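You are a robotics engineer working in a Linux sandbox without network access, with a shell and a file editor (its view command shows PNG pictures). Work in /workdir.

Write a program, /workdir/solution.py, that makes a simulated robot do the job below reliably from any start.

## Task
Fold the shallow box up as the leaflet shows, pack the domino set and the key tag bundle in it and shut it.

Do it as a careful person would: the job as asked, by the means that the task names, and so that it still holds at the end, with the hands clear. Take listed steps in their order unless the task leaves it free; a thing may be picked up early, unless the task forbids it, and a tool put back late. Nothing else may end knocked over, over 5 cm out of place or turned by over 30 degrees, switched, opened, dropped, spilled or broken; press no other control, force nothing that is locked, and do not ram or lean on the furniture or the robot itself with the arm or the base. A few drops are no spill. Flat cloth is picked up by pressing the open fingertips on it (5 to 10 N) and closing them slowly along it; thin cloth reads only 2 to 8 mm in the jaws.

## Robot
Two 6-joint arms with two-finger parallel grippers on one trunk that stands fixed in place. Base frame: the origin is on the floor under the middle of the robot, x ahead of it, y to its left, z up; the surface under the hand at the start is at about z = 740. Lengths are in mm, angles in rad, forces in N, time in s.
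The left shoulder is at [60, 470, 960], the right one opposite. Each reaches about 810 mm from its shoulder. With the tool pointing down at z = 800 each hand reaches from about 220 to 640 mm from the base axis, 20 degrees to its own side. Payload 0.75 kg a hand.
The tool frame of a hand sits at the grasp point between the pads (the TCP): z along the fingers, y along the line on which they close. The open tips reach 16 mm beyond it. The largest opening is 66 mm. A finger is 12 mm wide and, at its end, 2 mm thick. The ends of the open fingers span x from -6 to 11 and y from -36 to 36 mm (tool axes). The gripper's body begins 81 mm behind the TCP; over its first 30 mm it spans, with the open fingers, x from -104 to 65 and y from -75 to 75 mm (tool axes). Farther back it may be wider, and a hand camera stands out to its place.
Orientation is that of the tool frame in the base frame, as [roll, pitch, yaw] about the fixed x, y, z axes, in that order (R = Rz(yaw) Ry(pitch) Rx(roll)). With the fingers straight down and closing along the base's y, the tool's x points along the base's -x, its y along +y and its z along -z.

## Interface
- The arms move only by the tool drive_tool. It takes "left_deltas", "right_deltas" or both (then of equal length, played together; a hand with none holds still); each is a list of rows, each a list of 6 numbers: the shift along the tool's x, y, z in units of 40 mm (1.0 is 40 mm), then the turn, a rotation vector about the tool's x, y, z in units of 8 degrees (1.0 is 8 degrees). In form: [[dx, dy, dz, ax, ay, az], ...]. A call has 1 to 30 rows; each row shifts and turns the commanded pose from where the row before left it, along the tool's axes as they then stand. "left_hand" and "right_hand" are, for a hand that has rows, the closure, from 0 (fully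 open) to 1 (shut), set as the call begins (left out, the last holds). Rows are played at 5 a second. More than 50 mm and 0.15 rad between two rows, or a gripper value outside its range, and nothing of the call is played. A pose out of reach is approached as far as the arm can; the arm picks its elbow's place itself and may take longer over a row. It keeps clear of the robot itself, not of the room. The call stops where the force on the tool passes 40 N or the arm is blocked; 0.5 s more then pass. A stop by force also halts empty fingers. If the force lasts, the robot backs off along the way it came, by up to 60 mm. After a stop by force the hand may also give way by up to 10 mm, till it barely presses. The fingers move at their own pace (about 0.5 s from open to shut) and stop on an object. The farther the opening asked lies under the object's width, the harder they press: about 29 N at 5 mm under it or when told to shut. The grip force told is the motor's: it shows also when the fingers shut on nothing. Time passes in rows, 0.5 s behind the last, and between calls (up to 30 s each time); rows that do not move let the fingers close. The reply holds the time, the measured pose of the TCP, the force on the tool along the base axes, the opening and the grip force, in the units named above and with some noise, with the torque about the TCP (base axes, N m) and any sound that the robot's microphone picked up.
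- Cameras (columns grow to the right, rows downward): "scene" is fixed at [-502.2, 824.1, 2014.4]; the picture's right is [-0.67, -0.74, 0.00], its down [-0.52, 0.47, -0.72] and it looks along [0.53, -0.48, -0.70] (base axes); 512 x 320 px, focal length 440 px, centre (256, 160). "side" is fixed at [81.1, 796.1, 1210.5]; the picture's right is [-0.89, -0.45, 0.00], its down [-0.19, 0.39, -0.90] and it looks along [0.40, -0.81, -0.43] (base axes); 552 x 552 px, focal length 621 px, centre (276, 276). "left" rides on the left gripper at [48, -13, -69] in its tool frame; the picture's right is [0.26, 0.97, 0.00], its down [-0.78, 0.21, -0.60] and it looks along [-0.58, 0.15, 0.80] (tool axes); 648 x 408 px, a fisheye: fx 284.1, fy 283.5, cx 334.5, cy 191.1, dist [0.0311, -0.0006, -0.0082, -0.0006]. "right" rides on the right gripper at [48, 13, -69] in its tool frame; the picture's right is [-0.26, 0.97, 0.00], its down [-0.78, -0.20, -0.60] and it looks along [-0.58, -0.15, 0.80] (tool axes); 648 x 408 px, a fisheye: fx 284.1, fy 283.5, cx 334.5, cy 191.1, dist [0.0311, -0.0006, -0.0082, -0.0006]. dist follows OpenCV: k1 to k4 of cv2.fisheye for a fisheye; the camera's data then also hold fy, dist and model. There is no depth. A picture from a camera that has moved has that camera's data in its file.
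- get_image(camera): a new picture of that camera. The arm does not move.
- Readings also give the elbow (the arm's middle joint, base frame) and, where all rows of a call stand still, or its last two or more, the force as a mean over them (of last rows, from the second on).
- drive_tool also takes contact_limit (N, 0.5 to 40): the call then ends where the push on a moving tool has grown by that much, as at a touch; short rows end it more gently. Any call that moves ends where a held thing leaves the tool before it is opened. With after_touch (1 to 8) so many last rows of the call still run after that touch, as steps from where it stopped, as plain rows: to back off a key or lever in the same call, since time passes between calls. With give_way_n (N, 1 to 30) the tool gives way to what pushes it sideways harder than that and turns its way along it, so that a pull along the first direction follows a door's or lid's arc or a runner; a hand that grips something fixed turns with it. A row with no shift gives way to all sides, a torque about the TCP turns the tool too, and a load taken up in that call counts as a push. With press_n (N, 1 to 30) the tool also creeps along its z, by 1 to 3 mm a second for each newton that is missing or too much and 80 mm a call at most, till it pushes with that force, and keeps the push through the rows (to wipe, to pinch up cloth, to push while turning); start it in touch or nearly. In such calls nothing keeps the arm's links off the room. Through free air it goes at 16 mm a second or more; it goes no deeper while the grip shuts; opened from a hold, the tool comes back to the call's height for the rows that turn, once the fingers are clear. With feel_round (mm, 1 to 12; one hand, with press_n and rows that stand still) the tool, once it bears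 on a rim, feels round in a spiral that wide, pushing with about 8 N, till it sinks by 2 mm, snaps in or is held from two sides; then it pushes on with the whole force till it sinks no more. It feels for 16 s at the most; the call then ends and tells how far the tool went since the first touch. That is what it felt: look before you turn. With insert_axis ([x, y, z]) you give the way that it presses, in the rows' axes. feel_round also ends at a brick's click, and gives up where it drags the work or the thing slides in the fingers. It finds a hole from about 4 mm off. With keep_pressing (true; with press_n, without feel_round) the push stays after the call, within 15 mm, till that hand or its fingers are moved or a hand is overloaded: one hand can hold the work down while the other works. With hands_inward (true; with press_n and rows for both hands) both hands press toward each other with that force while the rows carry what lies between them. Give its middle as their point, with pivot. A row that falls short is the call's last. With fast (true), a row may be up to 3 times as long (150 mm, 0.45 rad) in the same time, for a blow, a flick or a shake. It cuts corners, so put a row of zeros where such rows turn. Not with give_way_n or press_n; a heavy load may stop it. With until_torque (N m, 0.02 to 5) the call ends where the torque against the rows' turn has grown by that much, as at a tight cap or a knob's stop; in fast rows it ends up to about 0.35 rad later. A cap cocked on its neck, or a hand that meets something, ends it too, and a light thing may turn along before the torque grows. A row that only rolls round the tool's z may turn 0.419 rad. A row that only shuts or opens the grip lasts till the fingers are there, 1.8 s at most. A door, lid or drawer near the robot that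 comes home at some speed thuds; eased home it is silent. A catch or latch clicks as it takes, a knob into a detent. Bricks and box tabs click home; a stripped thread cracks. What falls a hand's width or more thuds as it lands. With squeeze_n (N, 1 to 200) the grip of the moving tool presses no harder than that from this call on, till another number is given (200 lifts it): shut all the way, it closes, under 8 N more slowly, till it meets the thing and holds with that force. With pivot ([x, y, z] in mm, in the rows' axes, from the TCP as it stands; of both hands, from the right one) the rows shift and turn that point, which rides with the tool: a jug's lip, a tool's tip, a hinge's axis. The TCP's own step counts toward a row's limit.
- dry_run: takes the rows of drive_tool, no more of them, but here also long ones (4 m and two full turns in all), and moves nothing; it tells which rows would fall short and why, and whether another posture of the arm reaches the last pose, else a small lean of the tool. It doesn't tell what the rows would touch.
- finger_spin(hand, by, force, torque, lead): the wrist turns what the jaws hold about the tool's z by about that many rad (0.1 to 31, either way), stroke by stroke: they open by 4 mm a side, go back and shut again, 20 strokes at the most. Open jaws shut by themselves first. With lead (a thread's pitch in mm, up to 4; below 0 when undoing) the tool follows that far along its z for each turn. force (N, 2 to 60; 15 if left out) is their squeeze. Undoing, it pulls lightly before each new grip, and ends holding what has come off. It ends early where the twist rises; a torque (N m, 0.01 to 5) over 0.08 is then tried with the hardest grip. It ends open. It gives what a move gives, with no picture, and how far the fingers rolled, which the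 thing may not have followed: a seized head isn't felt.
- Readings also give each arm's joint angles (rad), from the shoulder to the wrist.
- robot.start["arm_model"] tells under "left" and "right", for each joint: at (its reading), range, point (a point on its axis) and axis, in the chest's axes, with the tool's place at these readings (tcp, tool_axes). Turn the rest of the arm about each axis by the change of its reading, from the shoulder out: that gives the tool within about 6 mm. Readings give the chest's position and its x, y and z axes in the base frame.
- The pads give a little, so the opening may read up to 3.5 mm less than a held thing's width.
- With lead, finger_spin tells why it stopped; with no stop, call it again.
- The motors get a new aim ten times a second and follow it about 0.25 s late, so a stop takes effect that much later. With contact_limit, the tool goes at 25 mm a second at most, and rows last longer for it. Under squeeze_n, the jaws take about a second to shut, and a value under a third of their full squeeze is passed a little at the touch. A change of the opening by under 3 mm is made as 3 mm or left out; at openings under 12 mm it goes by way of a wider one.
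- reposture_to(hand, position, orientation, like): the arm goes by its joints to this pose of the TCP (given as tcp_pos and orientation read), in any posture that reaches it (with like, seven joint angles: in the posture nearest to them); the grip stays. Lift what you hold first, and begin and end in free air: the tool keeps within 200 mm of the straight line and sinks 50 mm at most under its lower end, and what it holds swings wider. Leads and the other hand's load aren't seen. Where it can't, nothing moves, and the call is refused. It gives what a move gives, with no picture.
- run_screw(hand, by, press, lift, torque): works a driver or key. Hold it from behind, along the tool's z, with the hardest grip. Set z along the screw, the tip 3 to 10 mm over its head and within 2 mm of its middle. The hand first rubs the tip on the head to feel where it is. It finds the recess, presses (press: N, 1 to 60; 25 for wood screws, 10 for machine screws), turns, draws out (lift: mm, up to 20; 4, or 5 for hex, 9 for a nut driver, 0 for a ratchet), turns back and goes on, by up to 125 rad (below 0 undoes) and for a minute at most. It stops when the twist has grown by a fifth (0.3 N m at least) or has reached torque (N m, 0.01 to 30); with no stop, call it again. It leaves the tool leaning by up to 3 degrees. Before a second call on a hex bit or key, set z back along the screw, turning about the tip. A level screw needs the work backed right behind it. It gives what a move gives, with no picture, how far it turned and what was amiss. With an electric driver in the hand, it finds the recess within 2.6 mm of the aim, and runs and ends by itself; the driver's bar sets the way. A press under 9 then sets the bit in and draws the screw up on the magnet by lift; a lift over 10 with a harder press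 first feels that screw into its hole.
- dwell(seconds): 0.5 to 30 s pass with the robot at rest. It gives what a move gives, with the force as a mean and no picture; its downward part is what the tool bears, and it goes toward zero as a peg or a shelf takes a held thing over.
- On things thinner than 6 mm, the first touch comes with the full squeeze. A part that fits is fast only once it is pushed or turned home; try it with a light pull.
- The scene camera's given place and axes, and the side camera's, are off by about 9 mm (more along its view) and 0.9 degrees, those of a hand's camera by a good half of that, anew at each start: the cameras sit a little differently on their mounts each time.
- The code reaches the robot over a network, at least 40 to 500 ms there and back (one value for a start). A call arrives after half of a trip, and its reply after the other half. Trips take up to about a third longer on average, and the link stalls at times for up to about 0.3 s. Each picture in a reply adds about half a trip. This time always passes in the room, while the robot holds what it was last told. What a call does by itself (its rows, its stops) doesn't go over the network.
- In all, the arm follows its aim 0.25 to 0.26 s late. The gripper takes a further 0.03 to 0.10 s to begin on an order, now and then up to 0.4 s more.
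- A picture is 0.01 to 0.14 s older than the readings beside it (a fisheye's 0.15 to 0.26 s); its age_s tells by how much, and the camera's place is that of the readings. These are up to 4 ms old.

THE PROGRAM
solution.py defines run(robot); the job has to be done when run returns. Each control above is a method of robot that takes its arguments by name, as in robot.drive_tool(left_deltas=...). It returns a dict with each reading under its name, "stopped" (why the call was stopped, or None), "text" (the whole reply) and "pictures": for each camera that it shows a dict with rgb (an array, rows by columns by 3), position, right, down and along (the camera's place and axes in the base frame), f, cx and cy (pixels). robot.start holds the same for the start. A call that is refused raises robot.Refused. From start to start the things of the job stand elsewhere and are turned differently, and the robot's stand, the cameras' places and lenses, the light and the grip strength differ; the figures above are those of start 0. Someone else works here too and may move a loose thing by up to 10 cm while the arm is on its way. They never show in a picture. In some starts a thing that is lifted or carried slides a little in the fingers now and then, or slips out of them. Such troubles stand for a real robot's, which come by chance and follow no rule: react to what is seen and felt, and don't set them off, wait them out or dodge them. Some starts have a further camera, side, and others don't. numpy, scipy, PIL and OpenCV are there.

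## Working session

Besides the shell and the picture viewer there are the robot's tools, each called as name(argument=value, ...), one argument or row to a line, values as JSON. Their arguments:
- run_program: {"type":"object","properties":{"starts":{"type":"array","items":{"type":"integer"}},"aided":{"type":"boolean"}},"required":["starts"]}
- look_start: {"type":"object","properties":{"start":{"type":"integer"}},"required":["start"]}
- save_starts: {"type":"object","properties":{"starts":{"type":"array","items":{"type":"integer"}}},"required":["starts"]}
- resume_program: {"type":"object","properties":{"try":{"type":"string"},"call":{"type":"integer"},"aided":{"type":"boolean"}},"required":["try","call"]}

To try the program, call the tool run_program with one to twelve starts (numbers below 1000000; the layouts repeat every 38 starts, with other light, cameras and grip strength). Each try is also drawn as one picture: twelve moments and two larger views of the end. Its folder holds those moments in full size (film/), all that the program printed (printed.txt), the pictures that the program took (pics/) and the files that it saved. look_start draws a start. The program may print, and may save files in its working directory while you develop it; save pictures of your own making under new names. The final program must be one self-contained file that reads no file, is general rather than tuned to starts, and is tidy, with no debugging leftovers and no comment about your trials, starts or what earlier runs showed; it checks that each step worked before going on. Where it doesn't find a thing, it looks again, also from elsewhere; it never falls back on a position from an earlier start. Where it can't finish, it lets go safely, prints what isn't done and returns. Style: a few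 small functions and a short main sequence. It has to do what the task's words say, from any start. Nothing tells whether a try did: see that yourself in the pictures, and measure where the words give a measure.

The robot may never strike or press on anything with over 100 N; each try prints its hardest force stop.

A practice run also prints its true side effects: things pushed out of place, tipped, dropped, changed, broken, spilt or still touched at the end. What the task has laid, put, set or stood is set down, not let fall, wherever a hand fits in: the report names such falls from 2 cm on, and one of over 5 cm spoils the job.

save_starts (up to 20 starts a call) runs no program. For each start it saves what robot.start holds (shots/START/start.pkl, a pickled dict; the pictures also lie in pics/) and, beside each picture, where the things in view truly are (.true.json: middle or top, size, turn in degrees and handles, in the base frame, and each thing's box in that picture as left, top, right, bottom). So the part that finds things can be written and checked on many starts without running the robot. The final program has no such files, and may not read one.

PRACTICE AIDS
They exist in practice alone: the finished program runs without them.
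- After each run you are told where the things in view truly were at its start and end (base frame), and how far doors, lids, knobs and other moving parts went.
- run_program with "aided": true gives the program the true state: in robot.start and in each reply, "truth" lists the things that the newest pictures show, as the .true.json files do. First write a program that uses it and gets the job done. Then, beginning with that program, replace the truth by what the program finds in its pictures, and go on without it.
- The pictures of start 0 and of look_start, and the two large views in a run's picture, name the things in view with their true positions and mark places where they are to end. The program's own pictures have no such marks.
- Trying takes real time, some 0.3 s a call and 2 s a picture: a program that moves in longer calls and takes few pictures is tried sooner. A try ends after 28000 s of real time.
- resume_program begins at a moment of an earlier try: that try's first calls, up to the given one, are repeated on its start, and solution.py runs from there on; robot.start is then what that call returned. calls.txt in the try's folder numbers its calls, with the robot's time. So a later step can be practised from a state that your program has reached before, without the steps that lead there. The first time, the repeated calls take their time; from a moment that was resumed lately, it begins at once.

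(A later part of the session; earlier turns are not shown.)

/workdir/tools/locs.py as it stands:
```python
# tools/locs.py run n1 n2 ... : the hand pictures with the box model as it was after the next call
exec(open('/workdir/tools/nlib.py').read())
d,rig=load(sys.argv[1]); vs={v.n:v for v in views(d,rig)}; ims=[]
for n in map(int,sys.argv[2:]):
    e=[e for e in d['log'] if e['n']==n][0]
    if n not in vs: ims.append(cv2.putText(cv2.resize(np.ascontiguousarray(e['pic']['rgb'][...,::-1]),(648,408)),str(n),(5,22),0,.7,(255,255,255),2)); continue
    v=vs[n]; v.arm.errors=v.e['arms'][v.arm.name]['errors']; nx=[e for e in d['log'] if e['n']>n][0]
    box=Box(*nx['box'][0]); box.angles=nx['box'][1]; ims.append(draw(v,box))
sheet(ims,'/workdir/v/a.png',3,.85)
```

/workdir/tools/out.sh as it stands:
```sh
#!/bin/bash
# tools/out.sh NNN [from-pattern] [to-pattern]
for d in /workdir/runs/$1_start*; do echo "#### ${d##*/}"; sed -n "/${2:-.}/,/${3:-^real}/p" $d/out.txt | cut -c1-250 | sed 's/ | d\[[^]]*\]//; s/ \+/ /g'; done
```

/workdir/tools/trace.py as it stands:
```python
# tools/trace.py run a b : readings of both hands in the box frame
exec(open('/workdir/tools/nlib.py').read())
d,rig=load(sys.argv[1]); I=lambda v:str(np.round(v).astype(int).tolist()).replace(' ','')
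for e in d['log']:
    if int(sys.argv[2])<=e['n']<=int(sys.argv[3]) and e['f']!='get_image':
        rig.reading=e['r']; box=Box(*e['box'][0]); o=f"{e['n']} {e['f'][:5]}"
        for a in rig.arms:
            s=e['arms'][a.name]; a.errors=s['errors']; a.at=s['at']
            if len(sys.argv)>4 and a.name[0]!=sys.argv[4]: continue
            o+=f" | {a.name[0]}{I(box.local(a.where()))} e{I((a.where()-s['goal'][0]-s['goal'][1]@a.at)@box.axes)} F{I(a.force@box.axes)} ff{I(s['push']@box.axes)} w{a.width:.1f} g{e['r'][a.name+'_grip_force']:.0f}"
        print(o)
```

run_program(
  starts=[0,12,16,7],
  aided=true,
)

```text
start 0: the program ran to its end; ended at 371 s after 327 calls; force stops 0; side effects: flat box is still touched; picture: runs/067_start0/film.png
truly, at the start (base frame, mm): shallow box middle [425.0, 19.0, 741.0], turned -1.0 degrees; domino set middle [440.0, -317.0, 753.0], turned -164.0 degrees; shallow box inside top [425.0, 21.0, 743.0], turned -1.0 degrees; key tag bundle middle [505.0, 373.0, 752.0], turned 163.0 degrees; shallow box left front ear middle [321.0, -86.0, 741.0], turned to -0.0 degrees (shut 90.0, open 0.0); shallow box front wall middle [423.0, -87.0, 741.0], turned to -0.0 degrees (shut 90.0, open 0.0); shallow box wall top middle [422.0, -116.0, 741.0], turned to -0.0 degrees (shut 90.0, open 0.0); shallow box inner wall middle [421.0, -144.0, 741.0], turned to 0.0 degrees (shut 90.0, open 0.0); shallow box left side middle [323.0, 22.0, 741.0], turned to -0.0 degrees (shut 90.0, open 0.0); shallow box right front ear middle [524.0, -90.0, 741.0], turned to -0.0 degrees (shut 90.0, open 0.0); shallow box left back ear middle [326.0, 128.0, 741.0], turned to 0.0 degrees (shut 90.0, open 0.0); shallow box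 right side middle [527.0, 17.0, 741.0], turned to -0.0 degrees (shut 90.0, open 0.0); shallow box back wall middle [427.0, 126.0, 741.0], turned to -0.0 degrees (shut 90.0, open 0.0); shallow box left lid wing middle [339.0, 233.0, 741.0], turned to 0.0 degrees (shut 90.0, open 0.0); shallow box lid middle [430.0, 228.0, 741.0], turned to 0.0 degrees (shut 90.0, open 0.0); shallow box right back ear middle [529.0, 123.0, 741.0], turned to 0.0 degrees (shut 90.0, open 0.0)
truly, at the end (base frame, mm): shallow box middle [368.0, -466.0, 1051.0], turned -88.0 degrees; domino set middle [432.0, -436.0, 753.0], turned 180.0 degrees; shallow box inside top [370.0, -465.0, 1051.0], turned -88.0 degrees; key tag bundle middle [444.0, 426.0, 752.0], turned 180.0 degrees; shallow box left front ear middle [260.0, -415.0, 967.0], turned to 0.0 degrees (shut 90.0, open 0.0); shallow box left side middle [367.0, -415.0, 965.0], turned to 25.7 degrees (shut 90.0, open 0.0); shallow box front wall middle [262.0, -466.0, 1052.0], turned to 0.0 degrees (shut 90.0, open 0.0); shallow box wall top middle [233.0, -465.0, 1053.0], turned to 0.2 degrees (shut 90.0, open 0.0); shallow box inner wall middle [205.0, -465.0, 1053.0], turned to 0.1 degrees (shut 90.0, open 0.0); shallow box left back ear middle [474.0, -415.0, 964.0], turned to 0.9 degrees (shut 90.0, open 0.0); shallow box right front ear middle [262.0, -499.0, 1147.0], turned to -0.5 degrees (shut 90.0, open 0.0); shallow box right side middle [370.0, -499.0, 1146.0], turned to 22.4 degrees (shut 90.0, open 0.0); shallow box back wall middle [475.0, -467.0, 1049.0], turned to -1.0 degrees (shut 90.0, open 0.0); shallow box right back ear middle [476.0, -499.0, 1144.0], turned to 1.0 degrees (shut 90.0, open 0.0); shallow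 box left lid wing middle [579.0, -431.0, 964.0], turned to 0.6 degrees (shut 90.0, open 0.0); shallow box lid middle [577.0, -469.0, 1047.0], turned to -0.2 degrees (shut 90.0, open 0.0)
truly, parts that move: shallow box left front ear turns from 90 (shut) to 0 (open) degrees: -0 at the start, -0 to -0 on the way, 0 at the end; shallow box front wall turns from 90 (shut) to 0 (open) degrees: -0 at the start, -0 to 0.1 on the way, 0 at the end; shallow box wall top turns from 90 (shut) to 0 (open) degrees: -0 at the start, -0 to 0.2 on the way, 0.2 at the end; shallow box inner wall turns from 90 (shut) to 0 (open) degrees: 0 at the start, 0 to 0.2 on the way, 0.1 at the end; shallow box left side turns from 90 (shut) to 0 (open) degrees: -0 at the start, -0.1 to 56.7 on the way, 25.7 at the end; shallow box right front ear turns from 90 (shut) to 0 (open) degrees: -0 at the start, -0.5 to -0 on the way, -0.5 at the end; shallow box left back ear turns from 90 (shut) to 0 (open) degrees: 0 at the start, 0 to 1.3 on the way, 0.9 at the end; shallow box right side turns from 90 (shut) to 0 (open) degrees: -0 at the start, -0 to 51.7 on the way, 22.4 at the end
FAILED 326 the box was not found as expected
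327 failed r[-81,-305,249] e[2,1,-1] F[1,0,0] w66 l[-104,493,250] e[0,0,0] F[0,-1,-1] w0  
real 298

start 12: the program ran to its end; ended at 378 s after 288 calls; force stops 0; side effects: flat box is still touched; picture: runs/067_start12/film.png
truly, at the start (base frame, mm): shallow box middle [455.0, 91.0, 741.0], turned 139.0 degrees; domino set middle [597.0, -294.0, 753.0], turned -140.0 degrees; shallow box inside top [454.0, 90.0, 743.0], turned 139.0 degrees; key tag bundle middle [428.0, 387.0, 752.0], turned -150.0 degrees; shallow box lid middle [319.0, -67.0, 741.0], turned to -0.0 degrees (shut 90.0, open 0.0); shallow box right front ear middle [448.0, 239.0, 741.0], turned to -0.0 degrees (shut 90.0, open 0.0); shallow box left lid wing middle [387.0, -129.0, 741.0], turned to 0.0 degrees (shut 90.0, open 0.0); shallow box back wall middle [385.0, 10.0, 741.0], turned to -0.0 degrees (shut 90.0, open 0.0); shallow box lid flap middle [256.0, -141.0, 741.0], turned to -0.0 degrees (shut 90.0, open 0.0); shallow box right lid wing middle [248.0, -10.0, 741.0], turned to 0.0 degrees (shut 90.0, open 0.0); shallow box left back ear middle [463.0, -56.0, 741.0], turned to 0.0 degrees (shut 90.0, open 0.0); shallow box right side middle [378.0, 157.0, 741.0], turned to 0.0 degrees (shut 90.0, open 0.0); shallow box right back ear middle [309.0, 76.0, 741.0], turned to 0.0 degrees (shut 90.0, open 0.0); shallow box front wall middle [524.0, 172.0, 741.0], turned to -0.0 degrees (shut 90.0, open 0.0); shallow box wall top middle [543.0, 194.0, 741.0], turned to -0.0 degrees (shut 90.0, open 0.0); shallow box inner wall middle [561.0, 215.0, 741.0], turned to 0.0 degrees (shut 90.0, open 0.0)
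truly, at the end (base frame, mm): shallow box middle [360.0, 462.0, 1055.0], turned -90.0 degrees; domino set middle [431.0, -428.0, 753.0], turned -180.0 degrees; shallow box inside top [361.0, 460.0, 1055.0], turned -90.0 degrees; key tag bundle middle [428.0, 387.0, 752.0], turned -150.0 degrees; shallow box right front ear middle [252.0, 411.0, 968.0], turned to 0.6 degrees (shut 90.0, open 0.0); shallow box right side middle [360.0, 412.0, 968.0], turned to 24.1 degrees (shut 90.0, open 0.0); shallow box front wall middle [253.0, 461.0, 1055.0], turned to 0.7 degrees (shut 90.0, open 0.0); shallow box wall top middle [225.0, 460.0, 1055.0], turned to 0.2 degrees (shut 90.0, open 0.0); shallow box inner wall middle [197.0, 460.0, 1055.0], turned to 0.2 degrees (shut 90.0, open 0.0); shallow box right back ear middle [466.0, 412.0, 969.0], turned to 1.0 degrees (shut 90.0, open 0.0); shallow box back wall middle [466.0, 463.0, 1054.0], turned to -1.1 degrees (shut 90.0, open 0.0); shallow box left front ear middle [252.0, 497.0, 1149.0], turned to -0.4 degrees (shut 90.0, open 0.0); shallow box left side middle [359.0, 497.0, 1149.0], turned to 15.2 degrees (shut 90.0, open 0.0); shallow box left back ear middle [466.0, 497.0, 1149.0], turned to 1.1 degrees (shut 90.0, open 0.0); shallow box right lid wing middle [571.0, 428.0, 970.0], turned to 0.5 degrees (shut 90.0, open 0.0); shallow box lid middle [568.0, 466.0, 1053.0], turned to -0.2 degrees (shut 90.0, open 0.0)
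truly, parts that move: shallow box lid turns from 90 (shut) to 0 (open) degrees: -0 at the start, -0.3 to -0 on the way, -0.2 at the end; shallow box right front ear turns from 90 (shut) to 0 (open) degrees: -0 at the start, -0 to 0.6 on the way, 0.6 at the end; shallow box left lid wing turns from 90 (shut) to 0 (open) degrees: 0 at the start, 0 to 0.1 on the way, 0.1 at the end; shallow box back wall turns from 90 (shut) to 0 (open) degrees: -0 at the start, -2.2 to 0.5 on the way, -1.1 at the end; shallow box lid flap turns from 90 (shut) to 0 (open) degrees: -0 at the start, -0 to 0.2 on the way, 0.2 at the end; shallow box right lid wing turns from 90 (shut) to 0 (open) degrees: 0 at the start, 0 to 0.5 on the way, 0.5 at the end; shallow box left back ear turns from 90 (shut) to 0 (open) degrees: 0 at the start, 0 to 1.3 on the way, 1.1 at the end; shallow box right side turns from 90 (shut) to 0 (open) degrees: 0 at the start, -0.3 to 54.3 on the way, 24.1 at the end
FAILED 287 the box was not found as expected
288 failed l[-95,-306,249] e[3,2,-1] F[2,0,-1] w66 r[-79,491,251] e[1,-1,1] F[0,0,0] w0  
real 307

start 16: the program ran to its end; ended at 329 s after 312 calls; force stops 0; side effects: none; picture: runs/067_start16/film.png
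truly, at the start (base frame, mm): shallow box middle [497.0, -24.0, 741.0], turned 9.0 degrees; domino set middle [695.0, -352.0, 753.0], turned 124.0 degrees; shallow box inside top [497.0, -23.0, 743.0], turned 9.0 degrees; key tag bundle middle [613.0, 325.0, 752.0], turned -62.0 degrees; shallow box left lid wing middle [373.0, 170.0, 741.0], turned to 0.0 degrees (shut 90.0, open 0.0); shallow box lid middle [464.0, 181.0, 741.0], turned to 0.0 degrees (shut 90.0, open 0.0); shallow box lid flap middle [448.0, 277.0, 741.0], turned to 0.0 degrees (shut 90.0, open 0.0); shallow box left back ear middle [380.0, 64.0, 741.0], turned to 0.0 degrees (shut 90.0, open 0.0); shallow box back wall middle [480.0, 81.0, 741.0], turned to -0.0 degrees (shut 90.0, open 0.0); shallow box right lid wing middle [553.0, 199.0, 741.0], turned to 0.0 degrees (shut 90.0, open 0.0); shallow box right back ear middle [580.0, 97.0, 741.0], turned to 0.0 degrees (shut 90.0, open 0.0); shallow box left side middle [397.0, -41.0, 741.0], turned to -0.0 degrees (shut 90.0, open 0.0); shallow box right side middle [598.0, -8.0, 741.0], turned to -0.0 degrees (shut 90.0, open 0.0); shallow box left front ear middle [414.0, -147.0, 741.0], turned to -0.0 degrees (shut 90.0, open 0.0); shallow box front wall middle [514.0, -130.0, 741.0], turned to -0.0 degrees (shut 90.0, open 0.0)
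truly, at the end (base frame, mm): shallow box middle [437.0, -136.0, 742.0], turned -3.0 degrees; domino set middle [446.0, -434.0, 753.0], turned 180.0 degrees; shallow box inside top [437.0, -134.0, 743.0], turned -3.0 degrees; key tag bundle middle [446.0, 432.0, 752.0], turned 0.0 degrees; shallow box inner wall middle [429.0, -299.0, 742.0], turned to -0.0 degrees (shut 90.0, open 0.0); shallow box left front ear middle [330.0, -238.0, 742.0], turned to 0.0 degrees (shut 90.0, open 0.0); shallow box wall top middle [431.0, -271.0, 742.0], turned to 0.0 degrees (shut 90.0, open 0.0); shallow box front wall middle [432.0, -242.0, 742.0], turned to 0.0 degrees (shut 90.0, open 0.0); shallow box right front ear middle [533.0, -248.0, 745.0], turned to 0.0 degrees (shut 90.0, open 0.0); shallow box left side middle [335.0, -131.0, 742.0], turned to 0.0 degrees (shut 90.0, open 0.0); shallow box lid flap middle [451.0, 169.0, 742.0], turned to 0.0 degrees (shut 90.0, open 0.0); shallow box left lid wing middle [356.0, 80.0, 742.0], turned to 0.1 degrees (shut 90.0, open 0.0); shallow box right side middle [538.0, -140.0, 745.0], turned to 8.0 degrees (shut 90.0, open 0.0); shallow box lid middle [447.0, 72.0, 741.0], turned to 0.0 degrees (shut 90.0, open 0.0)
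truly, parts that move: shallow box left lid wing turns from 90 (shut) to 0 (open) degrees: 0 at the start, 0 to 0.1 on the way, 0.1 at the end; shallow box lid turns from 90 (shut) to 0 (open) degrees: 0 at the start, 0 to 0 on the way, 0 at the end; shallow box lid flap turns from 90 (shut) to 0 (open) degrees: 0 at the start, 0 to 0 on the way, 0 at the end; shallow box left back ear turns from 90 (shut) to 0 (open) degrees: 0 at the start, 0 to 0 on the way, 0 at the end; shallow box back wall turns from 90 (shut) to 0 (open) degrees: -0 at the start, -0 to -0 on the way, -0 at the end; shallow box right lid wing turns from 90 (shut) to 0 (open) degrees: 0 at the start, 0 to 0.1 on the way, 0.1 at the end; shallow box right back ear turns from 90 (shut) to 0 (open) degrees: 0 at the start, 0 to 0 on the way, 0 at the end; shallow box left side turns from 90 (shut) to 0 (open) degrees: -0 at the start, -0 to 0.1 on the way, 0 at the end
FAILED 311 the flap slipped off the finger
312 failed r[-119,-263,249] e[1,2,-1] F[1,2,1] w61 l[-149,535,250] e[0,0,1] F[0,0,0] w0  
real 245

start 7: the program ran to its end; ended at 362 s after 350 calls; force stops 0; side effects: flat box is still touched; picture: runs/067_start7/film.png
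truly, at the start (base frame, mm): shallow box middle [368.0, -83.0, 741.0], turned -13.0 degrees; domino set middle [639.0, -301.0, 753.0], turned -30.0 degrees; shallow box inside top [368.0, -82.0, 743.0], turned -13.0 degrees; key tag bundle middle [349.0, 271.0, 752.0], turned 25.0 degrees; shallow box inner wall middle [332.0, -242.0, 741.0], turned to 0.0 degrees (shut 90.0, open 0.0); shallow box wall top middle [338.0, -215.0, 741.0], turned to -0.0 degrees (shut 90.0, open 0.0); shallow box front wall middle [344.0, -187.0, 741.0], turned to -0.0 degrees (shut 90.0, open 0.0); shallow box left back ear middle [293.0, 43.0, 741.0], turned to 0.0 degrees (shut 90.0, open 0.0); shallow box right front ear middle [443.0, -211.0, 741.0], turned to -0.0 degrees (shut 90.0, open 0.0); shallow box left lid wing middle [326.0, 143.0, 741.0], turned to 0.0 degrees (shut 90.0, open 0.0); shallow box left front ear middle [245.0, -165.0, 741.0], turned to -0.0 degrees (shut 90.0, open 0.0); shallow box back wall middle [392.0, 21.0, 741.0], turned to -0.0 degrees (shut 90.0, open 0.0); shallow box lid middle [414.0, 120.0, 741.0], turned to 0.0 degrees (shut 90.0, open 0.0); shallow box left side middle [269.0, -61.0, 741.0], turned to -0.0 degrees (shut 90.0, open 0.0); shallow box right side middle [467.0, -106.0, 741.0], turned to -0.0 degrees (shut 90.0, open 0.0); shallow box lid flap middle [436.0, 214.0, 741.0], turned to 0.0 degrees (shut 90.0, open 0.0)
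truly, at the end (base frame, mm): shallow box middle [376.0, -465.0, 1049.0], turned -87.0 degrees; domino set middle [639.0, -301.0, 753.0], turned -30.0 degrees; shallow box inside top [377.0, -463.0, 1050.0], turned -87.0 degrees; key tag bundle middle [441.0, 429.0, 752.0], turned 1.0 degrees; shallow box left front ear middle [266.0, -415.0, 965.0], turned to 0.6 degrees (shut 90.0, open 0.0); shallow box left side middle [373.0, -414.0, 962.0], turned to 22.1 degrees (shut 90.0, open 0.0); shallow box front wall middle [269.0, -465.0, 1051.0], turned to 0.2 degrees (shut 90.0, open 0.0); shallow box wall top middle [240.0, -465.0, 1052.0], turned to 0.2 degrees (shut 90.0, open 0.0); shallow box inner wall middle [212.0, -465.0, 1052.0], turned to 0.2 degrees (shut 90.0, open 0.0); shallow box left back ear middle [480.0, -413.0, 961.0], turned to 1.0 degrees (shut 90.0, open 0.0); shallow box right front ear middle [270.0, -499.0, 1146.0], turned to -0.3 degrees (shut 90.0, open 0.0); shallow box right side middle [378.0, -498.0, 1144.0], turned to 21.2 degrees (shut 90.0, open 0.0); shallow box back wall middle [482.0, -464.0, 1047.0], turned to -2.0 degrees (shut 90.0, open 0.0); shallow box right back ear middle [484.0, -497.0, 1141.0], turned to 1.1 degrees (shut 90.0, open 0.0); shallow box left lid wing middle [585.0, -431.0, 959.0], turned to 0.6 degrees (shut 90.0, open 0.0); shallow box lid middle [584.0, -469.0, 1042.0], turned to -1.8 degrees (shut 90.0, open 0.0)
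truly, parts that move: shallow box inner wall turns from 90 (shut) to 0 (open) degrees: 0 at the start, 0 to 0.2 on the way, 0.2 at the end; shallow box wall top turns from 90 (shut) to 0 (open) degrees: -0 at the start, -0 to 0.2 on the way, 0.2 at the end; shallow box front wall turns from 90 (shut) to 0 (open) degrees: -0 at the start, -0.2 to 0.2 on the way, 0.2 at the end; shallow box left back ear turns from 90 (shut) to 0 (open) degrees: 0 at the start, 0 to 1.1 on the way, 1 at the end; shallow box right front ear turns from 90 (shut) to 0 (open) degrees: -0 at the start, -0.4 to -0 on the way, -0.3 at the end; shallow box left lid wing turns from 90 (shut) to 0 (open) degrees: 0 at the start, 0 to 0.6 on the way, 0.6 at the end; shallow box left front ear turns from 90 (shut) to 0 (open) degrees: -0 at the start, -0 to 0.6 on the way, 0.6 at the end; shallow box back wall turns from 90 (shut) to 0 (open) degrees: -0 at the start, -3.3 to 10.5 on the way, -2 at the end
FAILED 349 the box was not found as expected
350 failed r[-92,-303,249] e[1,2,-1] F[2,1,0] w66 l[-123,495,250] e[0,0,0] F[-1,0,0] w0  
real 300
```

```bash
cd /workdir; tools/out.sh 067 "== 0" | grep -v "^real" | cut -c1-330 | head -90
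```

```text
#### 067_start0
== 0 lay_ready domino set 68
77 domino set [444.9 -312.8 16.3] [1 0 0 0 0 0] 
20/1 15/1 12/2 7/1 4/2 -0/1 87 grasp r[23,-336,11] e[-1,-1,-1] F[-1,0,7] w44 
56/-0 52/0 46/0 43/-0 39/0 34/0 30/2 27/1 23/0 20/-0 15/1 11/-1 8/1 4/0 1/5 105 down r[19,-456,11] e[-2,-2,1] F[-1,-1,5] w44 
== 1 lay_ready key tag bundle 109
123 key tag bundle [502.2 376.7 -16.9] [1 1 0 1 0 1] 
21/1 17/1 12/1 8/1 4/1 0/0 133 grasp l[69,355,12] e[-1,-1,0] F[-1,0,6] w40 
56/1 51/2 47/1 44/-1 39/0 36/0 32/1 28/1 24/-0 19/0 15/0 12/1 7/2 3/0 2/9 151 down l[7,407,12] e[0,1,2] F[-3,0,9] w40 
== 2 loosen s+ 155
159 at [424 22.4 -0.7] 
[0,4] F8 [0,4] F23 [-2,3] F23 [-3,2] F24 178 at [410 -81.9 -1.9] 
[2,2] F7 [2,2] F20 [0,1] F22 195 at [407.5 -84.4 -2.3] 
[-1,-3] F7 [0,-2] F10 [2,3] F7 [1,4] F22 [0,2] F22 223 at [402.1 -88.8 -1.1] 
-4.4:28/20 -3.8:31/16 -3.2:25/15 -2.6:-40/16 -2.6:-34/16/w6.3 b7.0 | -2.6:-16/24/w6.5 -3.0:-20/26 -3.4:-24/24 -3.8:23/23 | -2.3:-28/18/w4.0 1.0:-34/17/w3.7 9.0:-32/18/w3.4 20.0:-27/19/w2.7 33.0:-17/19/w1.7 46.0:-11/27/w0.6 244 prise RS52
251 at [402.9 -96.1 -1.6] s+=22 RS22
== 3 loosen s- 251
-5.0:-29/26/w5.5 b7.8 | -5.0:-21/11/w5.4 -5.4:-21/19 -5.8:-22/24 -6.2:-22/27 -6.6:-24/10 -7.0:-21/24 -7.4:-23/28 | -5.9:-32/18/w5.2 1.0:-30/28/w4.8 9.0:-32/25/w4.2 20.0:-30/22/w3.7 33.0:-23/22/w2.6 46.0:-6/23/w1.2 275 prise LS57
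290 at [402 -95.9 -1.5] s-=15 LS26
291 RETRY the box was not found as expected r[-30,-21,185] e[0,-1,5] F[-2,-2,-2] w66 l[-104,493,250] e[1,0,0] F[0,0,-1] w0 
307 RETRY the box was not found as expected r[-29,-21,185] e[1,-1,5] F[-2,-3,-2] w66 l[-104,493,250] e[0,0,0] F[0,0,0] w0 
323 RETRY the box was not found as expected r[-30,-21,185] e[0,-1,5] F[-2,-1,-1] w66 l[-104,493,250] e[0,0,0] F[1,-1,0] w0 
FAILED 326 the box was not found as expected
327 failed r[-81,-305,249] e[2,1,-1] F[1,0,0] w66 l[-104,493,250] e[0,0,0] F[0,-1,-1] w0 
#### 067_start12
== 0 lay_ready domino set 62
76 domino set [603.9 292.1 -39.8] [0 1 1 1 1 1] 
21/1 18/1 14/1 8/1 3/1 1/0 86 grasp r[357,199,11] e[1,1,-1] F[-1,1,2] w44 
54/1 49/0 46/0 42/0 38/-0 35/0 30/0 25/-0 22/-1 19/1 15/0 10/-0 7/0 3/1 1/10 104 down r[321,410,11] e[0,2,1] F[-1,2,10] w44 
== 1 lay_ready key tag bundle 108
117 key tag bundle [435.8 -386.5 -30.1] [1 1 1 1 1 1] 
== 2 loosen s+ 119
123 at [464.5 -91.8 40.7] 
[5,0] F19 [0,1] F19 [2,1] F8 [3,0] F20 [2,-2] F20 [2,-2] F20 153 at [411.7 -90.5 5.1] 
[6,1] F21 [2,2] F20 [1,2] F20 [5,-1] F9 [5,-3] F21 [4,-4] F21 [4,-4] F20 184 at [403.1 -81.9 0.2] 
-4.4:32/18 -3.8:34/14 -3.2:-25/18 -3.2:-31/17/w5.4 b7.0 | -3.2:-27/22/w5.4 -3.6:6/24 | -2.1:-32/18/w5.2 1.0:-32/18/w5.1 9.0:-34/18/w4.8 20.0:-29/19/w4.0 33.0:-15/20/w2.8 46.0:-3/25/w-6.6 202 prise LS15
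209 at [399.3 -89.9 1.3] s+=15 
== 3 loosen s- 209
-5.0:-33/32/w5.7 b7.5 | -5.0:-41/11/w3.8 -5.4:-23/21 -5.8:-17/24 -6.2:-16/19 -6.6:-16/18 -7.0:-22/30 -7.4:-18/18 | -5.9:-31/24/w3.6 1.0:-31/25/w3.3 9.0:-35/22/w2.8 20.0:-31/22/w2.4 33.0:-22/22/w1.4 46.0:-17/22/w0.0 233 prise RS54
248 at [400.1 -90 1.3] s-=15 RS24
249 RETRY the box was not found as expected l[-30,-21,185] e[0,-1,5] F[-2,-2,-1] w66 r[-79,491,251] e[1,-1,1] F[1,0,1] w0 
266 RETRY the box was not found as expected l[-31,-21,184] e[-1,-1,4] F[-2,-2,-1] w66 r[-79,491,251] e[1,-1,1] F[0,0,0] w0 
283 RETRY the box was not found as expected l[-31,-20,184] e[-1,0,4] F[-2,-2,-1] w66 r[-79,491,251] e[1,-1,1] F[0,0,0] w0 
FAILED 287 the box was not found as expected
288 failed l[-95,-306,249] e[3,2,-1] F[2,0,-1] w66 r[-79,491,251] e[1,-1,1] F[0,0,0] w0 
#### 067_start16
== 0 lay_ready domino set 68
77 domino set [689.8 -354.2 -56.3] [1 1 1 1 1 1] 
24/0 17/1 16/2 12/1 8/1 -1/0 87 grasp r[139,-354,11] e[-1,1,-1] F[-3,0,3] w46 
55/0 49/-0 47/0 42/1 38/0 34/-0 31/0 27/-1 24/0 19/1 15/0 11/-0 7/1 3/1 3/14 105 down r[-120,-395,13] e[-1,1,3] F[-6,2,14] w46 
== 1 lay_ready key tag bundle 109
123 key tag bundle [608.9 323.1 -61.9] [0 1 0 1 1 1] 
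22/0 19/1 14/0 12/1 7/1 1/1 133 grasp l[169,327,12] e[-2,1,0] F[-3,1,3] w40 
55/0 50/0 46/-1 43/1 40/0 36/1 31/0 27/1 24/1 19/0 15/0 11/1 6/1 3/1 1/8 151 down l[22,458,11] e[0,2,1] F[-1,1,8] w40 
== 2 loosen s+ 155
159 at [493.1 -25.9 9.5] 
[5,0] F17 [1,1] F18 [1,3] F8 [0,3] F20 [1,3] F23 [-1,2] F23 188 at [443.8 -133.6 -1.2] 
[1,2] F8 203 at [439.8 -142.6 -1.2] 
-4.4:26/19 -3.8:27/16 -3.2:-30/16 -3.2:-20/14/w7.4 b8.4 | -3.2:-31/17/w7.4 -3.6:22/23 | -2.1:-23/16/w5.4 1.0:-35/17/w5.4 9.0:-32/18/w4.6 20.0:-29/19/w3.8 33.0:-5/21/w-7.4 220 prise RS10
223 RETRY the flap slipped off the finger r[64,-59,81] e[0,-1,1] F[0,-1,-1] w46 l[-141,540,250] e[0,0,0] F[0,1,0] w0 
231 at [447 -143.9 -3.7] 
[0,-1] F7 [3,0] F9 [4,-2] F22 [2,-3] F21 [2,-3] F19 260 at [440.6 -137.7 -2.4] 
-4.4:27/18 -3.8:33/14 -3.2:5/16 -2.6:-42/15 -2.6:-32/17/w0.6 b7.8 | -2.6:-34/17/w-1.8 -3.0:-26/25 -3.4:4/24 | -1.9:-29/17/w-2.2 1.0:-29/19/w-2.2 9.0:-30/19/w-2.6 277 prise RS22
280 RETRY the flap slipped off the finger r[67,-58,80] e[0,-1,0] F[0,1,-1] w50 l[-152,532,250] e[1,0,0] F[0,-1,-1] w0 RS12
-4.4:31/18 -3.8:26/15 -3.2:-30/16 -3.2:-27/18/w-0.2 b5.8 | -3.2:-30/18/w-2.6 -3.6:-25/22 -4.0:-0/24 -4.4:17/24 | -2.9:-28/16/w-3.4 304 prise RS8
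307 RETRY the flap slipped off the finger r[71,-60,78] e[1,0,-2] F[0,0,-1] w49 l[-149,535,250] e[1,0,0] F[-1,0,-1] w0 
FAILED 311 the flap slipped off the finger
312 failed r[-119,-263,249] e[1,2,-1] F[1,2,1] w61 l[-149,535,250] e[0,0,1] F[0,0,0] w0 
#### 067_start7
== 0 lay_ready domino set 65
78 domino set [639.9 -298.5 -29.4] [1 1 1 1 1 1] 
== 1 lay_ready key tag bundle 80
124 key tag bundle [348.8 271 24.6] [0 0 0 0 0 0] 
20/1 16/1 11/1 7/1 5/1 0/0 134 grasp l[-98,339,12] e[0,-1,0] F[-1,0,4] w40 
53/1 51/0 46/-0 44/0 40/0 35/1 32/-0 27/0 23/1 19/0 15/0 10/0 7/1 3/0 1/8 152 down l[-45,513,11] e[-1,0,1] F[-2,0,8] w40 
== 2 loosen s+ 156
160 at [366.6 -82.3 -12.9] 
[-2,-3] F7 [-1,-3] F8 [-2,-3] F18 [-1,-3] F24 [3,-2] F18 [1,-1] F19 190 at [411.7 -95.7 -5.5] 
[-2,-2] F8 [-1,-2] F9 [2,-1] F17 [2,-1] F19 217 at [410.7 -94.8 -2.7] 
-4.4:24/21 -3.8:25/16 -3.2:22/16 -2.6:-40/16 -2.6:-27/15/w3.4 b3.7 | -2.6:-20/25/w3.5 -3.0:-19/24 -3.4:-18/23 -3.8:16/22 | -2.3:-29/15/w2.0 1.0:-29/18/w1.9 9.0:-34/18/w1.4 20.0:-26/19/w1.0 33.0:-18/17/w0.3 46.0:-11/28/w-0.7 238 prise RS50
245 at [409 -100.8 -3.7] s+=21 RS21
== 3 loosen s- 245
[-3,-3] F8 [-2,-3] F9 [-2,-3] F11 [-1,-2] F11 [3,2] F18 [1,1] F16 279 at [414.3 -98.5 -2.1] 
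-4.4:26/21 -3.8:29/20 -3.2:-36/24 -3.2:-33/22/w8.0 b8.7 | -3.2:-28/12/w8.2 -3.6:-16/19 -4.0:23/27 | -2.5:-27/25/w6.3 1.0:-31/22/w6.1 9.0:-32/21/w5.6 20.0:-24/21/w4.9 33.0:-21/23/w3.7 46.0:-13/24/w2.1 298 prise LS53
313 at [414.3 -98.5 -2.1] s-=15 BW-3 LS22 lid-2
314 RETRY the box was not found as expected r[-30,-21,184] e[0,-1,4] F[-2,-2,-1] w66 l[-123,494,249] e[0,-1,-1] F[1,-1,0] w0 
330 RETRY the box was not found as expected r[-31,-22,184] e[-1,-2,4] F[-3,-3,-2] w66 l[-123,494,250] e[0,1,1] F[0,0,-1] w0 
346 RETRY the box was not found as expected r[-30,-22,184] e[0,-2,4] F[-2,-2,0] w66 l[-123,495,250] e[0,0,1] F[0,0,0] w0 
FAILED 349 the box was not found as expected
350 failed r[-92,-303,249] e[1,2,-1] F[2,1,0] w66 l[-123,495,250] e[0,0,0] F[-1,0,0] w0 
```

```bash
cd /workdir; ls runs/067_start0/pics | tail -32 | grep png | tr '\n' ' '; python tools/trace.py 067_start0 273 281 r; python tools/locs.py 067_start0 275 281 291 244 251 327
```

```text
286_right.png 290_right.png 311_side.png 319_right.png 323_right.png 327_right.png 328_side.png 336_right.png 340_right.png 344_right.png 345_side.png 353_right.png 357_right.png 361_right.png 362_side.png 366_side.png 273 drive | r[-68,-61,2] e[0,0,0] F[-5,4,22] ff[3,0,-24] w52.4 g4
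274 drive | r[-67,-62,1] e[1,-1,0] F[-4,5,23] ff[3,0,-24] w51.0 g6
276 drive | r[-65,-64,3] e[3,-2,2] F[0,0,1] ff[0,0,-10] w53.8 g0
277 drive | r[-68,-61,79] e[-1,1,-1] F[0,0,-2] ff[0,0,0] w54.0 g0
278 drive | r[-67,-61,109] e[0,1,-1] F[0,-1,-2] ff[0,0,0] w54.0 g0
279 repos | r[-59,-78,137] e[8,-16,27] F[2,2,0] ff[0,0,0] w53.9 g0
280 drive | r[-60,-50,136] e[0,0,-4] F[2,3,-1] ff[0,0,0] w65.9 g0
281 dwell | r[-60,-50,136] e[0,0,-4] F[2,3,-1] ff[0,0,0] w65.9 g0Traceback (most recent call last):
  File "/workdir/tools/locs.py", line 6, in <module>
    if n not in vs: ims.append(cv2.putText(cv2.resize(np.ascontiguousarray(e['pic']['rgb'][...,::-1]),(648,408)),str(n),(5,22),0,.7,(255,255,255),2)); continue
                                                                           ~^^^^^^^
KeyError: 'pic'
```

View /workdir/v/a.png

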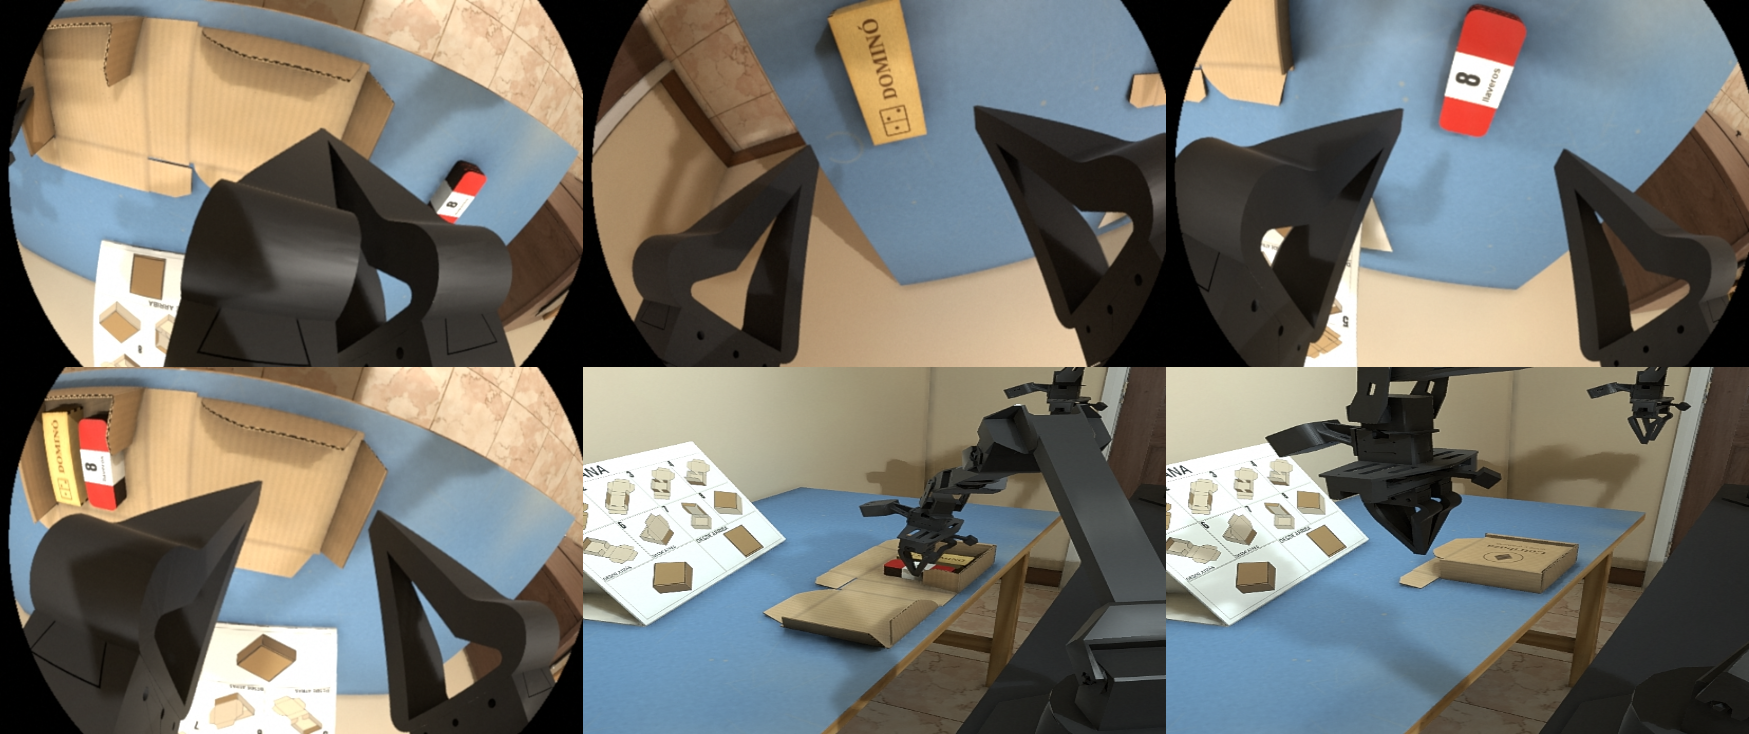

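```bash
cd /workdir; python tools/locs.py 067_start0 275 282 291
```

```text
(no output)
```

View /workdir/v/a.png

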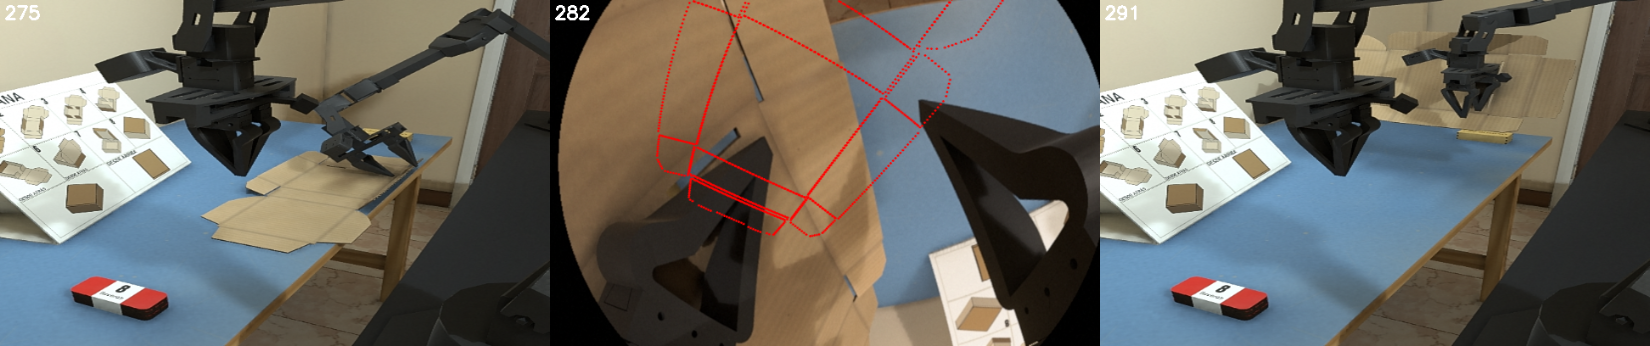

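```bash
cd /workdir; python tools/trace.py 067_start16 211 219 r | cut -d'|' -f2 | tr '\n' '|'; echo; python tools/trace.py 067_start12 194 201 l | cut -d'|' -f2| tr '\n' '|'; echo; python tools/trace.py 067_start0 236 243 r | cut -d'|' -f2| tr '\n' '|'; echo;  python tools/trace.py 066_start1 229 236 r | cut -d'|' -f2| tr '\n' '|'; echo; python tools/trace.py 067_start0 164 195 r | cut -c1-80
```

```text
 r[67,-59,0] e[-1,-1,-1] F[2,2,16] ff[0,0,-24] w64.8 g0| r[69,-59,0] e[0,-1,0] F[1,0,14] ff[0,0,-24] w57.2 g10| r[68,-59,0] e[0,0,2] F[3,2,17] ff[0,0,-24] w57.2 g4| r[69,-59,0] e[1,1,2] F[-3,-1,23] ff[0,0,-24] w55.2 g1| r[70,-59,1] e[2,1,3] F[5,0,16] ff[-3,0,-24] w55.2 g7| r[69,-59,0] e[1,1,3] F[5,1,17] ff[-3,0,-24] w55.2 g10| r[69,-59,0] e[1,0,4] F[7,1,18] ff[-3,0,-24] w54.4 g13| r[69,-59,0] e[1,0,4] F[7,0,19] ff[-3,0,-24] w53.6 g8| r[64,-58,-2] e[-4,1,3] F[5,0,21] ff[-3,0,-24] w42.4 g0|
 l[70,-58,3] e[0,0,2] F[-3,-1,22] ff[0,0,-24] w55.2 g7| l[70,-58,3] e[0,0,2] F[-6,-3,24] ff[0,0,-24] w55.2 g7| l[69,-59,3] e[0,0,2] F[5,0,18] ff[-3,0,-24] w55.0 g7| l[70,-59,3] e[0,-1,2] F[4,0,18] ff[-3,0,-24] w54.9 g10| l[69,-59,4] e[0,0,3] F[6,0,18] ff[-3,0,-24] w54.6 g12| l[69,-59,3] e[0,-1,3] F[7,0,19] ff[-3,0,-24] w53.8 g8| l[69,-60,3] e[-1,-2,4] F[7,2,20] ff[-3,0,-24] w52.6 g4| l[66,-59,0] e[-3,-1,1] F[4,0,25] ff[-3,0,-24] w43.2 g0|
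 r[70,-58,3] e[0,0,2] F[-3,-1,24] ff[0,0,-24] w56.3 g6| r[71,-58,3] e[1,-1,1] F[-5,-2,23] ff[0,0,-24] w54.0 g0| r[70,-58,3] e[1,0,2] F[6,-1,18] ff[-3,0,-24] w53.8 g6| r[70,-58,3] e[1,-1,2] F[5,1,17] ff[-3,0,-24] w53.5 g11| r[70,-59,2] e[1,-1,2] F[7,1,18] ff[-3,0,-24] w53.2 g11| r[71,-58,3] e[1,-1,4] F[7,1,19] ff[-3,0,-24] w52.5 g9| r[69,-58,2] e[0,-1,4] F[8,1,19] ff[-3,0,-24] w51.5 g5| r[69,-58,2] e[-1,-1,3] F[3,-2,27] ff[-3,0,-24] w50.4 g5|
 r[-6,-132,4] e[-1,-1,-1] F[0,0,29] ff[0,0,-24] w54.5 g5| r[-5,-132,5] e[-1,-2,-1] F[3,2,15] ff[0,0,-24] w53.4 g1| r[-5,-132,4] e[-1,-1,0] F[-3,-6,23] ff[0,3,-24] w52.6 g5| r[-5,-133,4] e[-1,-2,-1] F[-3,-6,24] ff[0,3,-24] w52.2 g11| r[-5,-132,4] e[-1,-1,-1] F[-2,-7,22] ff[0,3,-24] w50.2 g14| r[-5,-132,4] e[-1,-1,-1] F[0,-7,23] ff[0,3,-24] w50.0 g9| r[-5,-131,4] e[-1,0,0] F[3,-5,21] ff[0,3,-24] w49.4 g6| r[-5,-132,3] e[-1,-1,-1] F[5,-5,23] ff[0,3,-24] w48.6 g4|
164 drive | r[-2,-19,4] e[-2,1,1] F[1,1,8] ff[0,0,-5] w0.0 g23
165 drive | r[-1,-20,3] e[0,0,0] F[0,-1,12] ff[0,0,-7] w0.0 g23
166 drive | r[-2,-19,4] e[0,1,1] F[3,4,15] ff[0,0,-13] w0.0 g22
167 drive | r[-20,-135,4] e[0,-4,0] F[0,5,8] ff[-1,-3,-13] w0.0 g23
168 drive | r[-20,-135,4] e[1,-7,0] F[-8,-6,23] ff[-1,-3,-13] w0.0 g23
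169 drive | r[-18,-134,4] e[3,-10,0] F[-7,-8,23] ff[-1,-3,-13] w0.0 g23
170 drive | r[-18,-132,4] e[5,-11,1] F[-8,-8,24] ff[-1,-3,-13] w0.0 g23
171 drive | r[-17,-133,4] e[7,-13,0] F[-5,-7,22] ff[-1,-3,-13] w0.0 g23
172 drive | r[-18,-132,4] e[0,1,0] F[2,2,2] ff[0,0,-4] w0.0 g22
173 drive | r[-17,-132,89] e[0,1,-1] F[-1,0,-1] ff[0,0,0] w0.0 g23
174 drive | r[4,-23,109] e[2,0,-1] F[1,0,-1] ff[0,0,0] w0.0 g23
175 repos | r[-62,-52,133] e[-65,-30,23] F[0,1,-2] ff[0,0,0] w0.0 g23
176 drive | r[-61,-52,135] e[-1,-2,-5] F[0,-1,-2] ff[0,0,0] w65.7 g0
177 dwell | r[-61,-51,136] e[-1,-1,-4] F[0,0,-1] ff[0,0,0] w65.7 g0
179 repos | r[-86,-320,250] e[-20,-261,110] F[1,1,0] ff[0,0,0] w65.7 g0
180 repos | r[-1,-22,94] e[89,299,-156] F[-2,-3,1] ff[0,0,0] w65.7 g0
181 drive | r[0,-21,94] e[0,-1,4] F[0,-1,1] ff[0,0,0] w0.0 g23
182 drive | r[0,-22,13] e[0,-2,2] F[0,-1,1] ff[0,0,0] w0.0 g23
183 drive | r[-2,-22,5] e[-2,-2,2] F[-2,-3,11] ff[0,0,-5] w0.0 g23
184 drive | r[-3,-23,4] e[-1,-1,-1] F[2,4,3] ff[0,0,-7] w0.0 g22
185 drive | r[-3,-24,4] e[0,0,0] F[2,2,14] ff[0,0,-13] w0.0 g23
186 drive | r[-9,-29,4] e[-2,-2,0] F[4,3,7] ff[-3,-2,-13] w0.0 g23
187 drive | r[-9,-28,4] e[-3,-4,0] F[-3,-8,20] ff[-3,-2,-13] w0.0 g23
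188 drive | r[-7,-27,4] e[-3,-4,0] F[-6,-8,22] ff[-3,-2,-13] w0.0 g23
189 drive | r[-8,-27,4] e[-1,0,1] F[2,2,1] ff[0,0,-4] w0.0 g23
190 drive | r[-5,-27,89] e[2,0,-1] F[-1,0,-2] ff[0,0,0] w0.0 g23
191 drive | r[1,-21,109] e[2,-1,-1] F[0,-1,-1] ff[0,0,0] w0.0 g22
192 repos | r[-61,-52,133] e[-61,-31,23] F[0,0,-1] ff[0,0,0] w0.0 g22
193 drive | r[-60,-52,136] e[0,-2,-4] F[0,-1,-2] ff[0,0,0] w65.9 g0
194 dwell | r[-60,-51,137] e[0,-1,-3] F[0,-1,-1] ff[0,0,0] w65.9 g0
```

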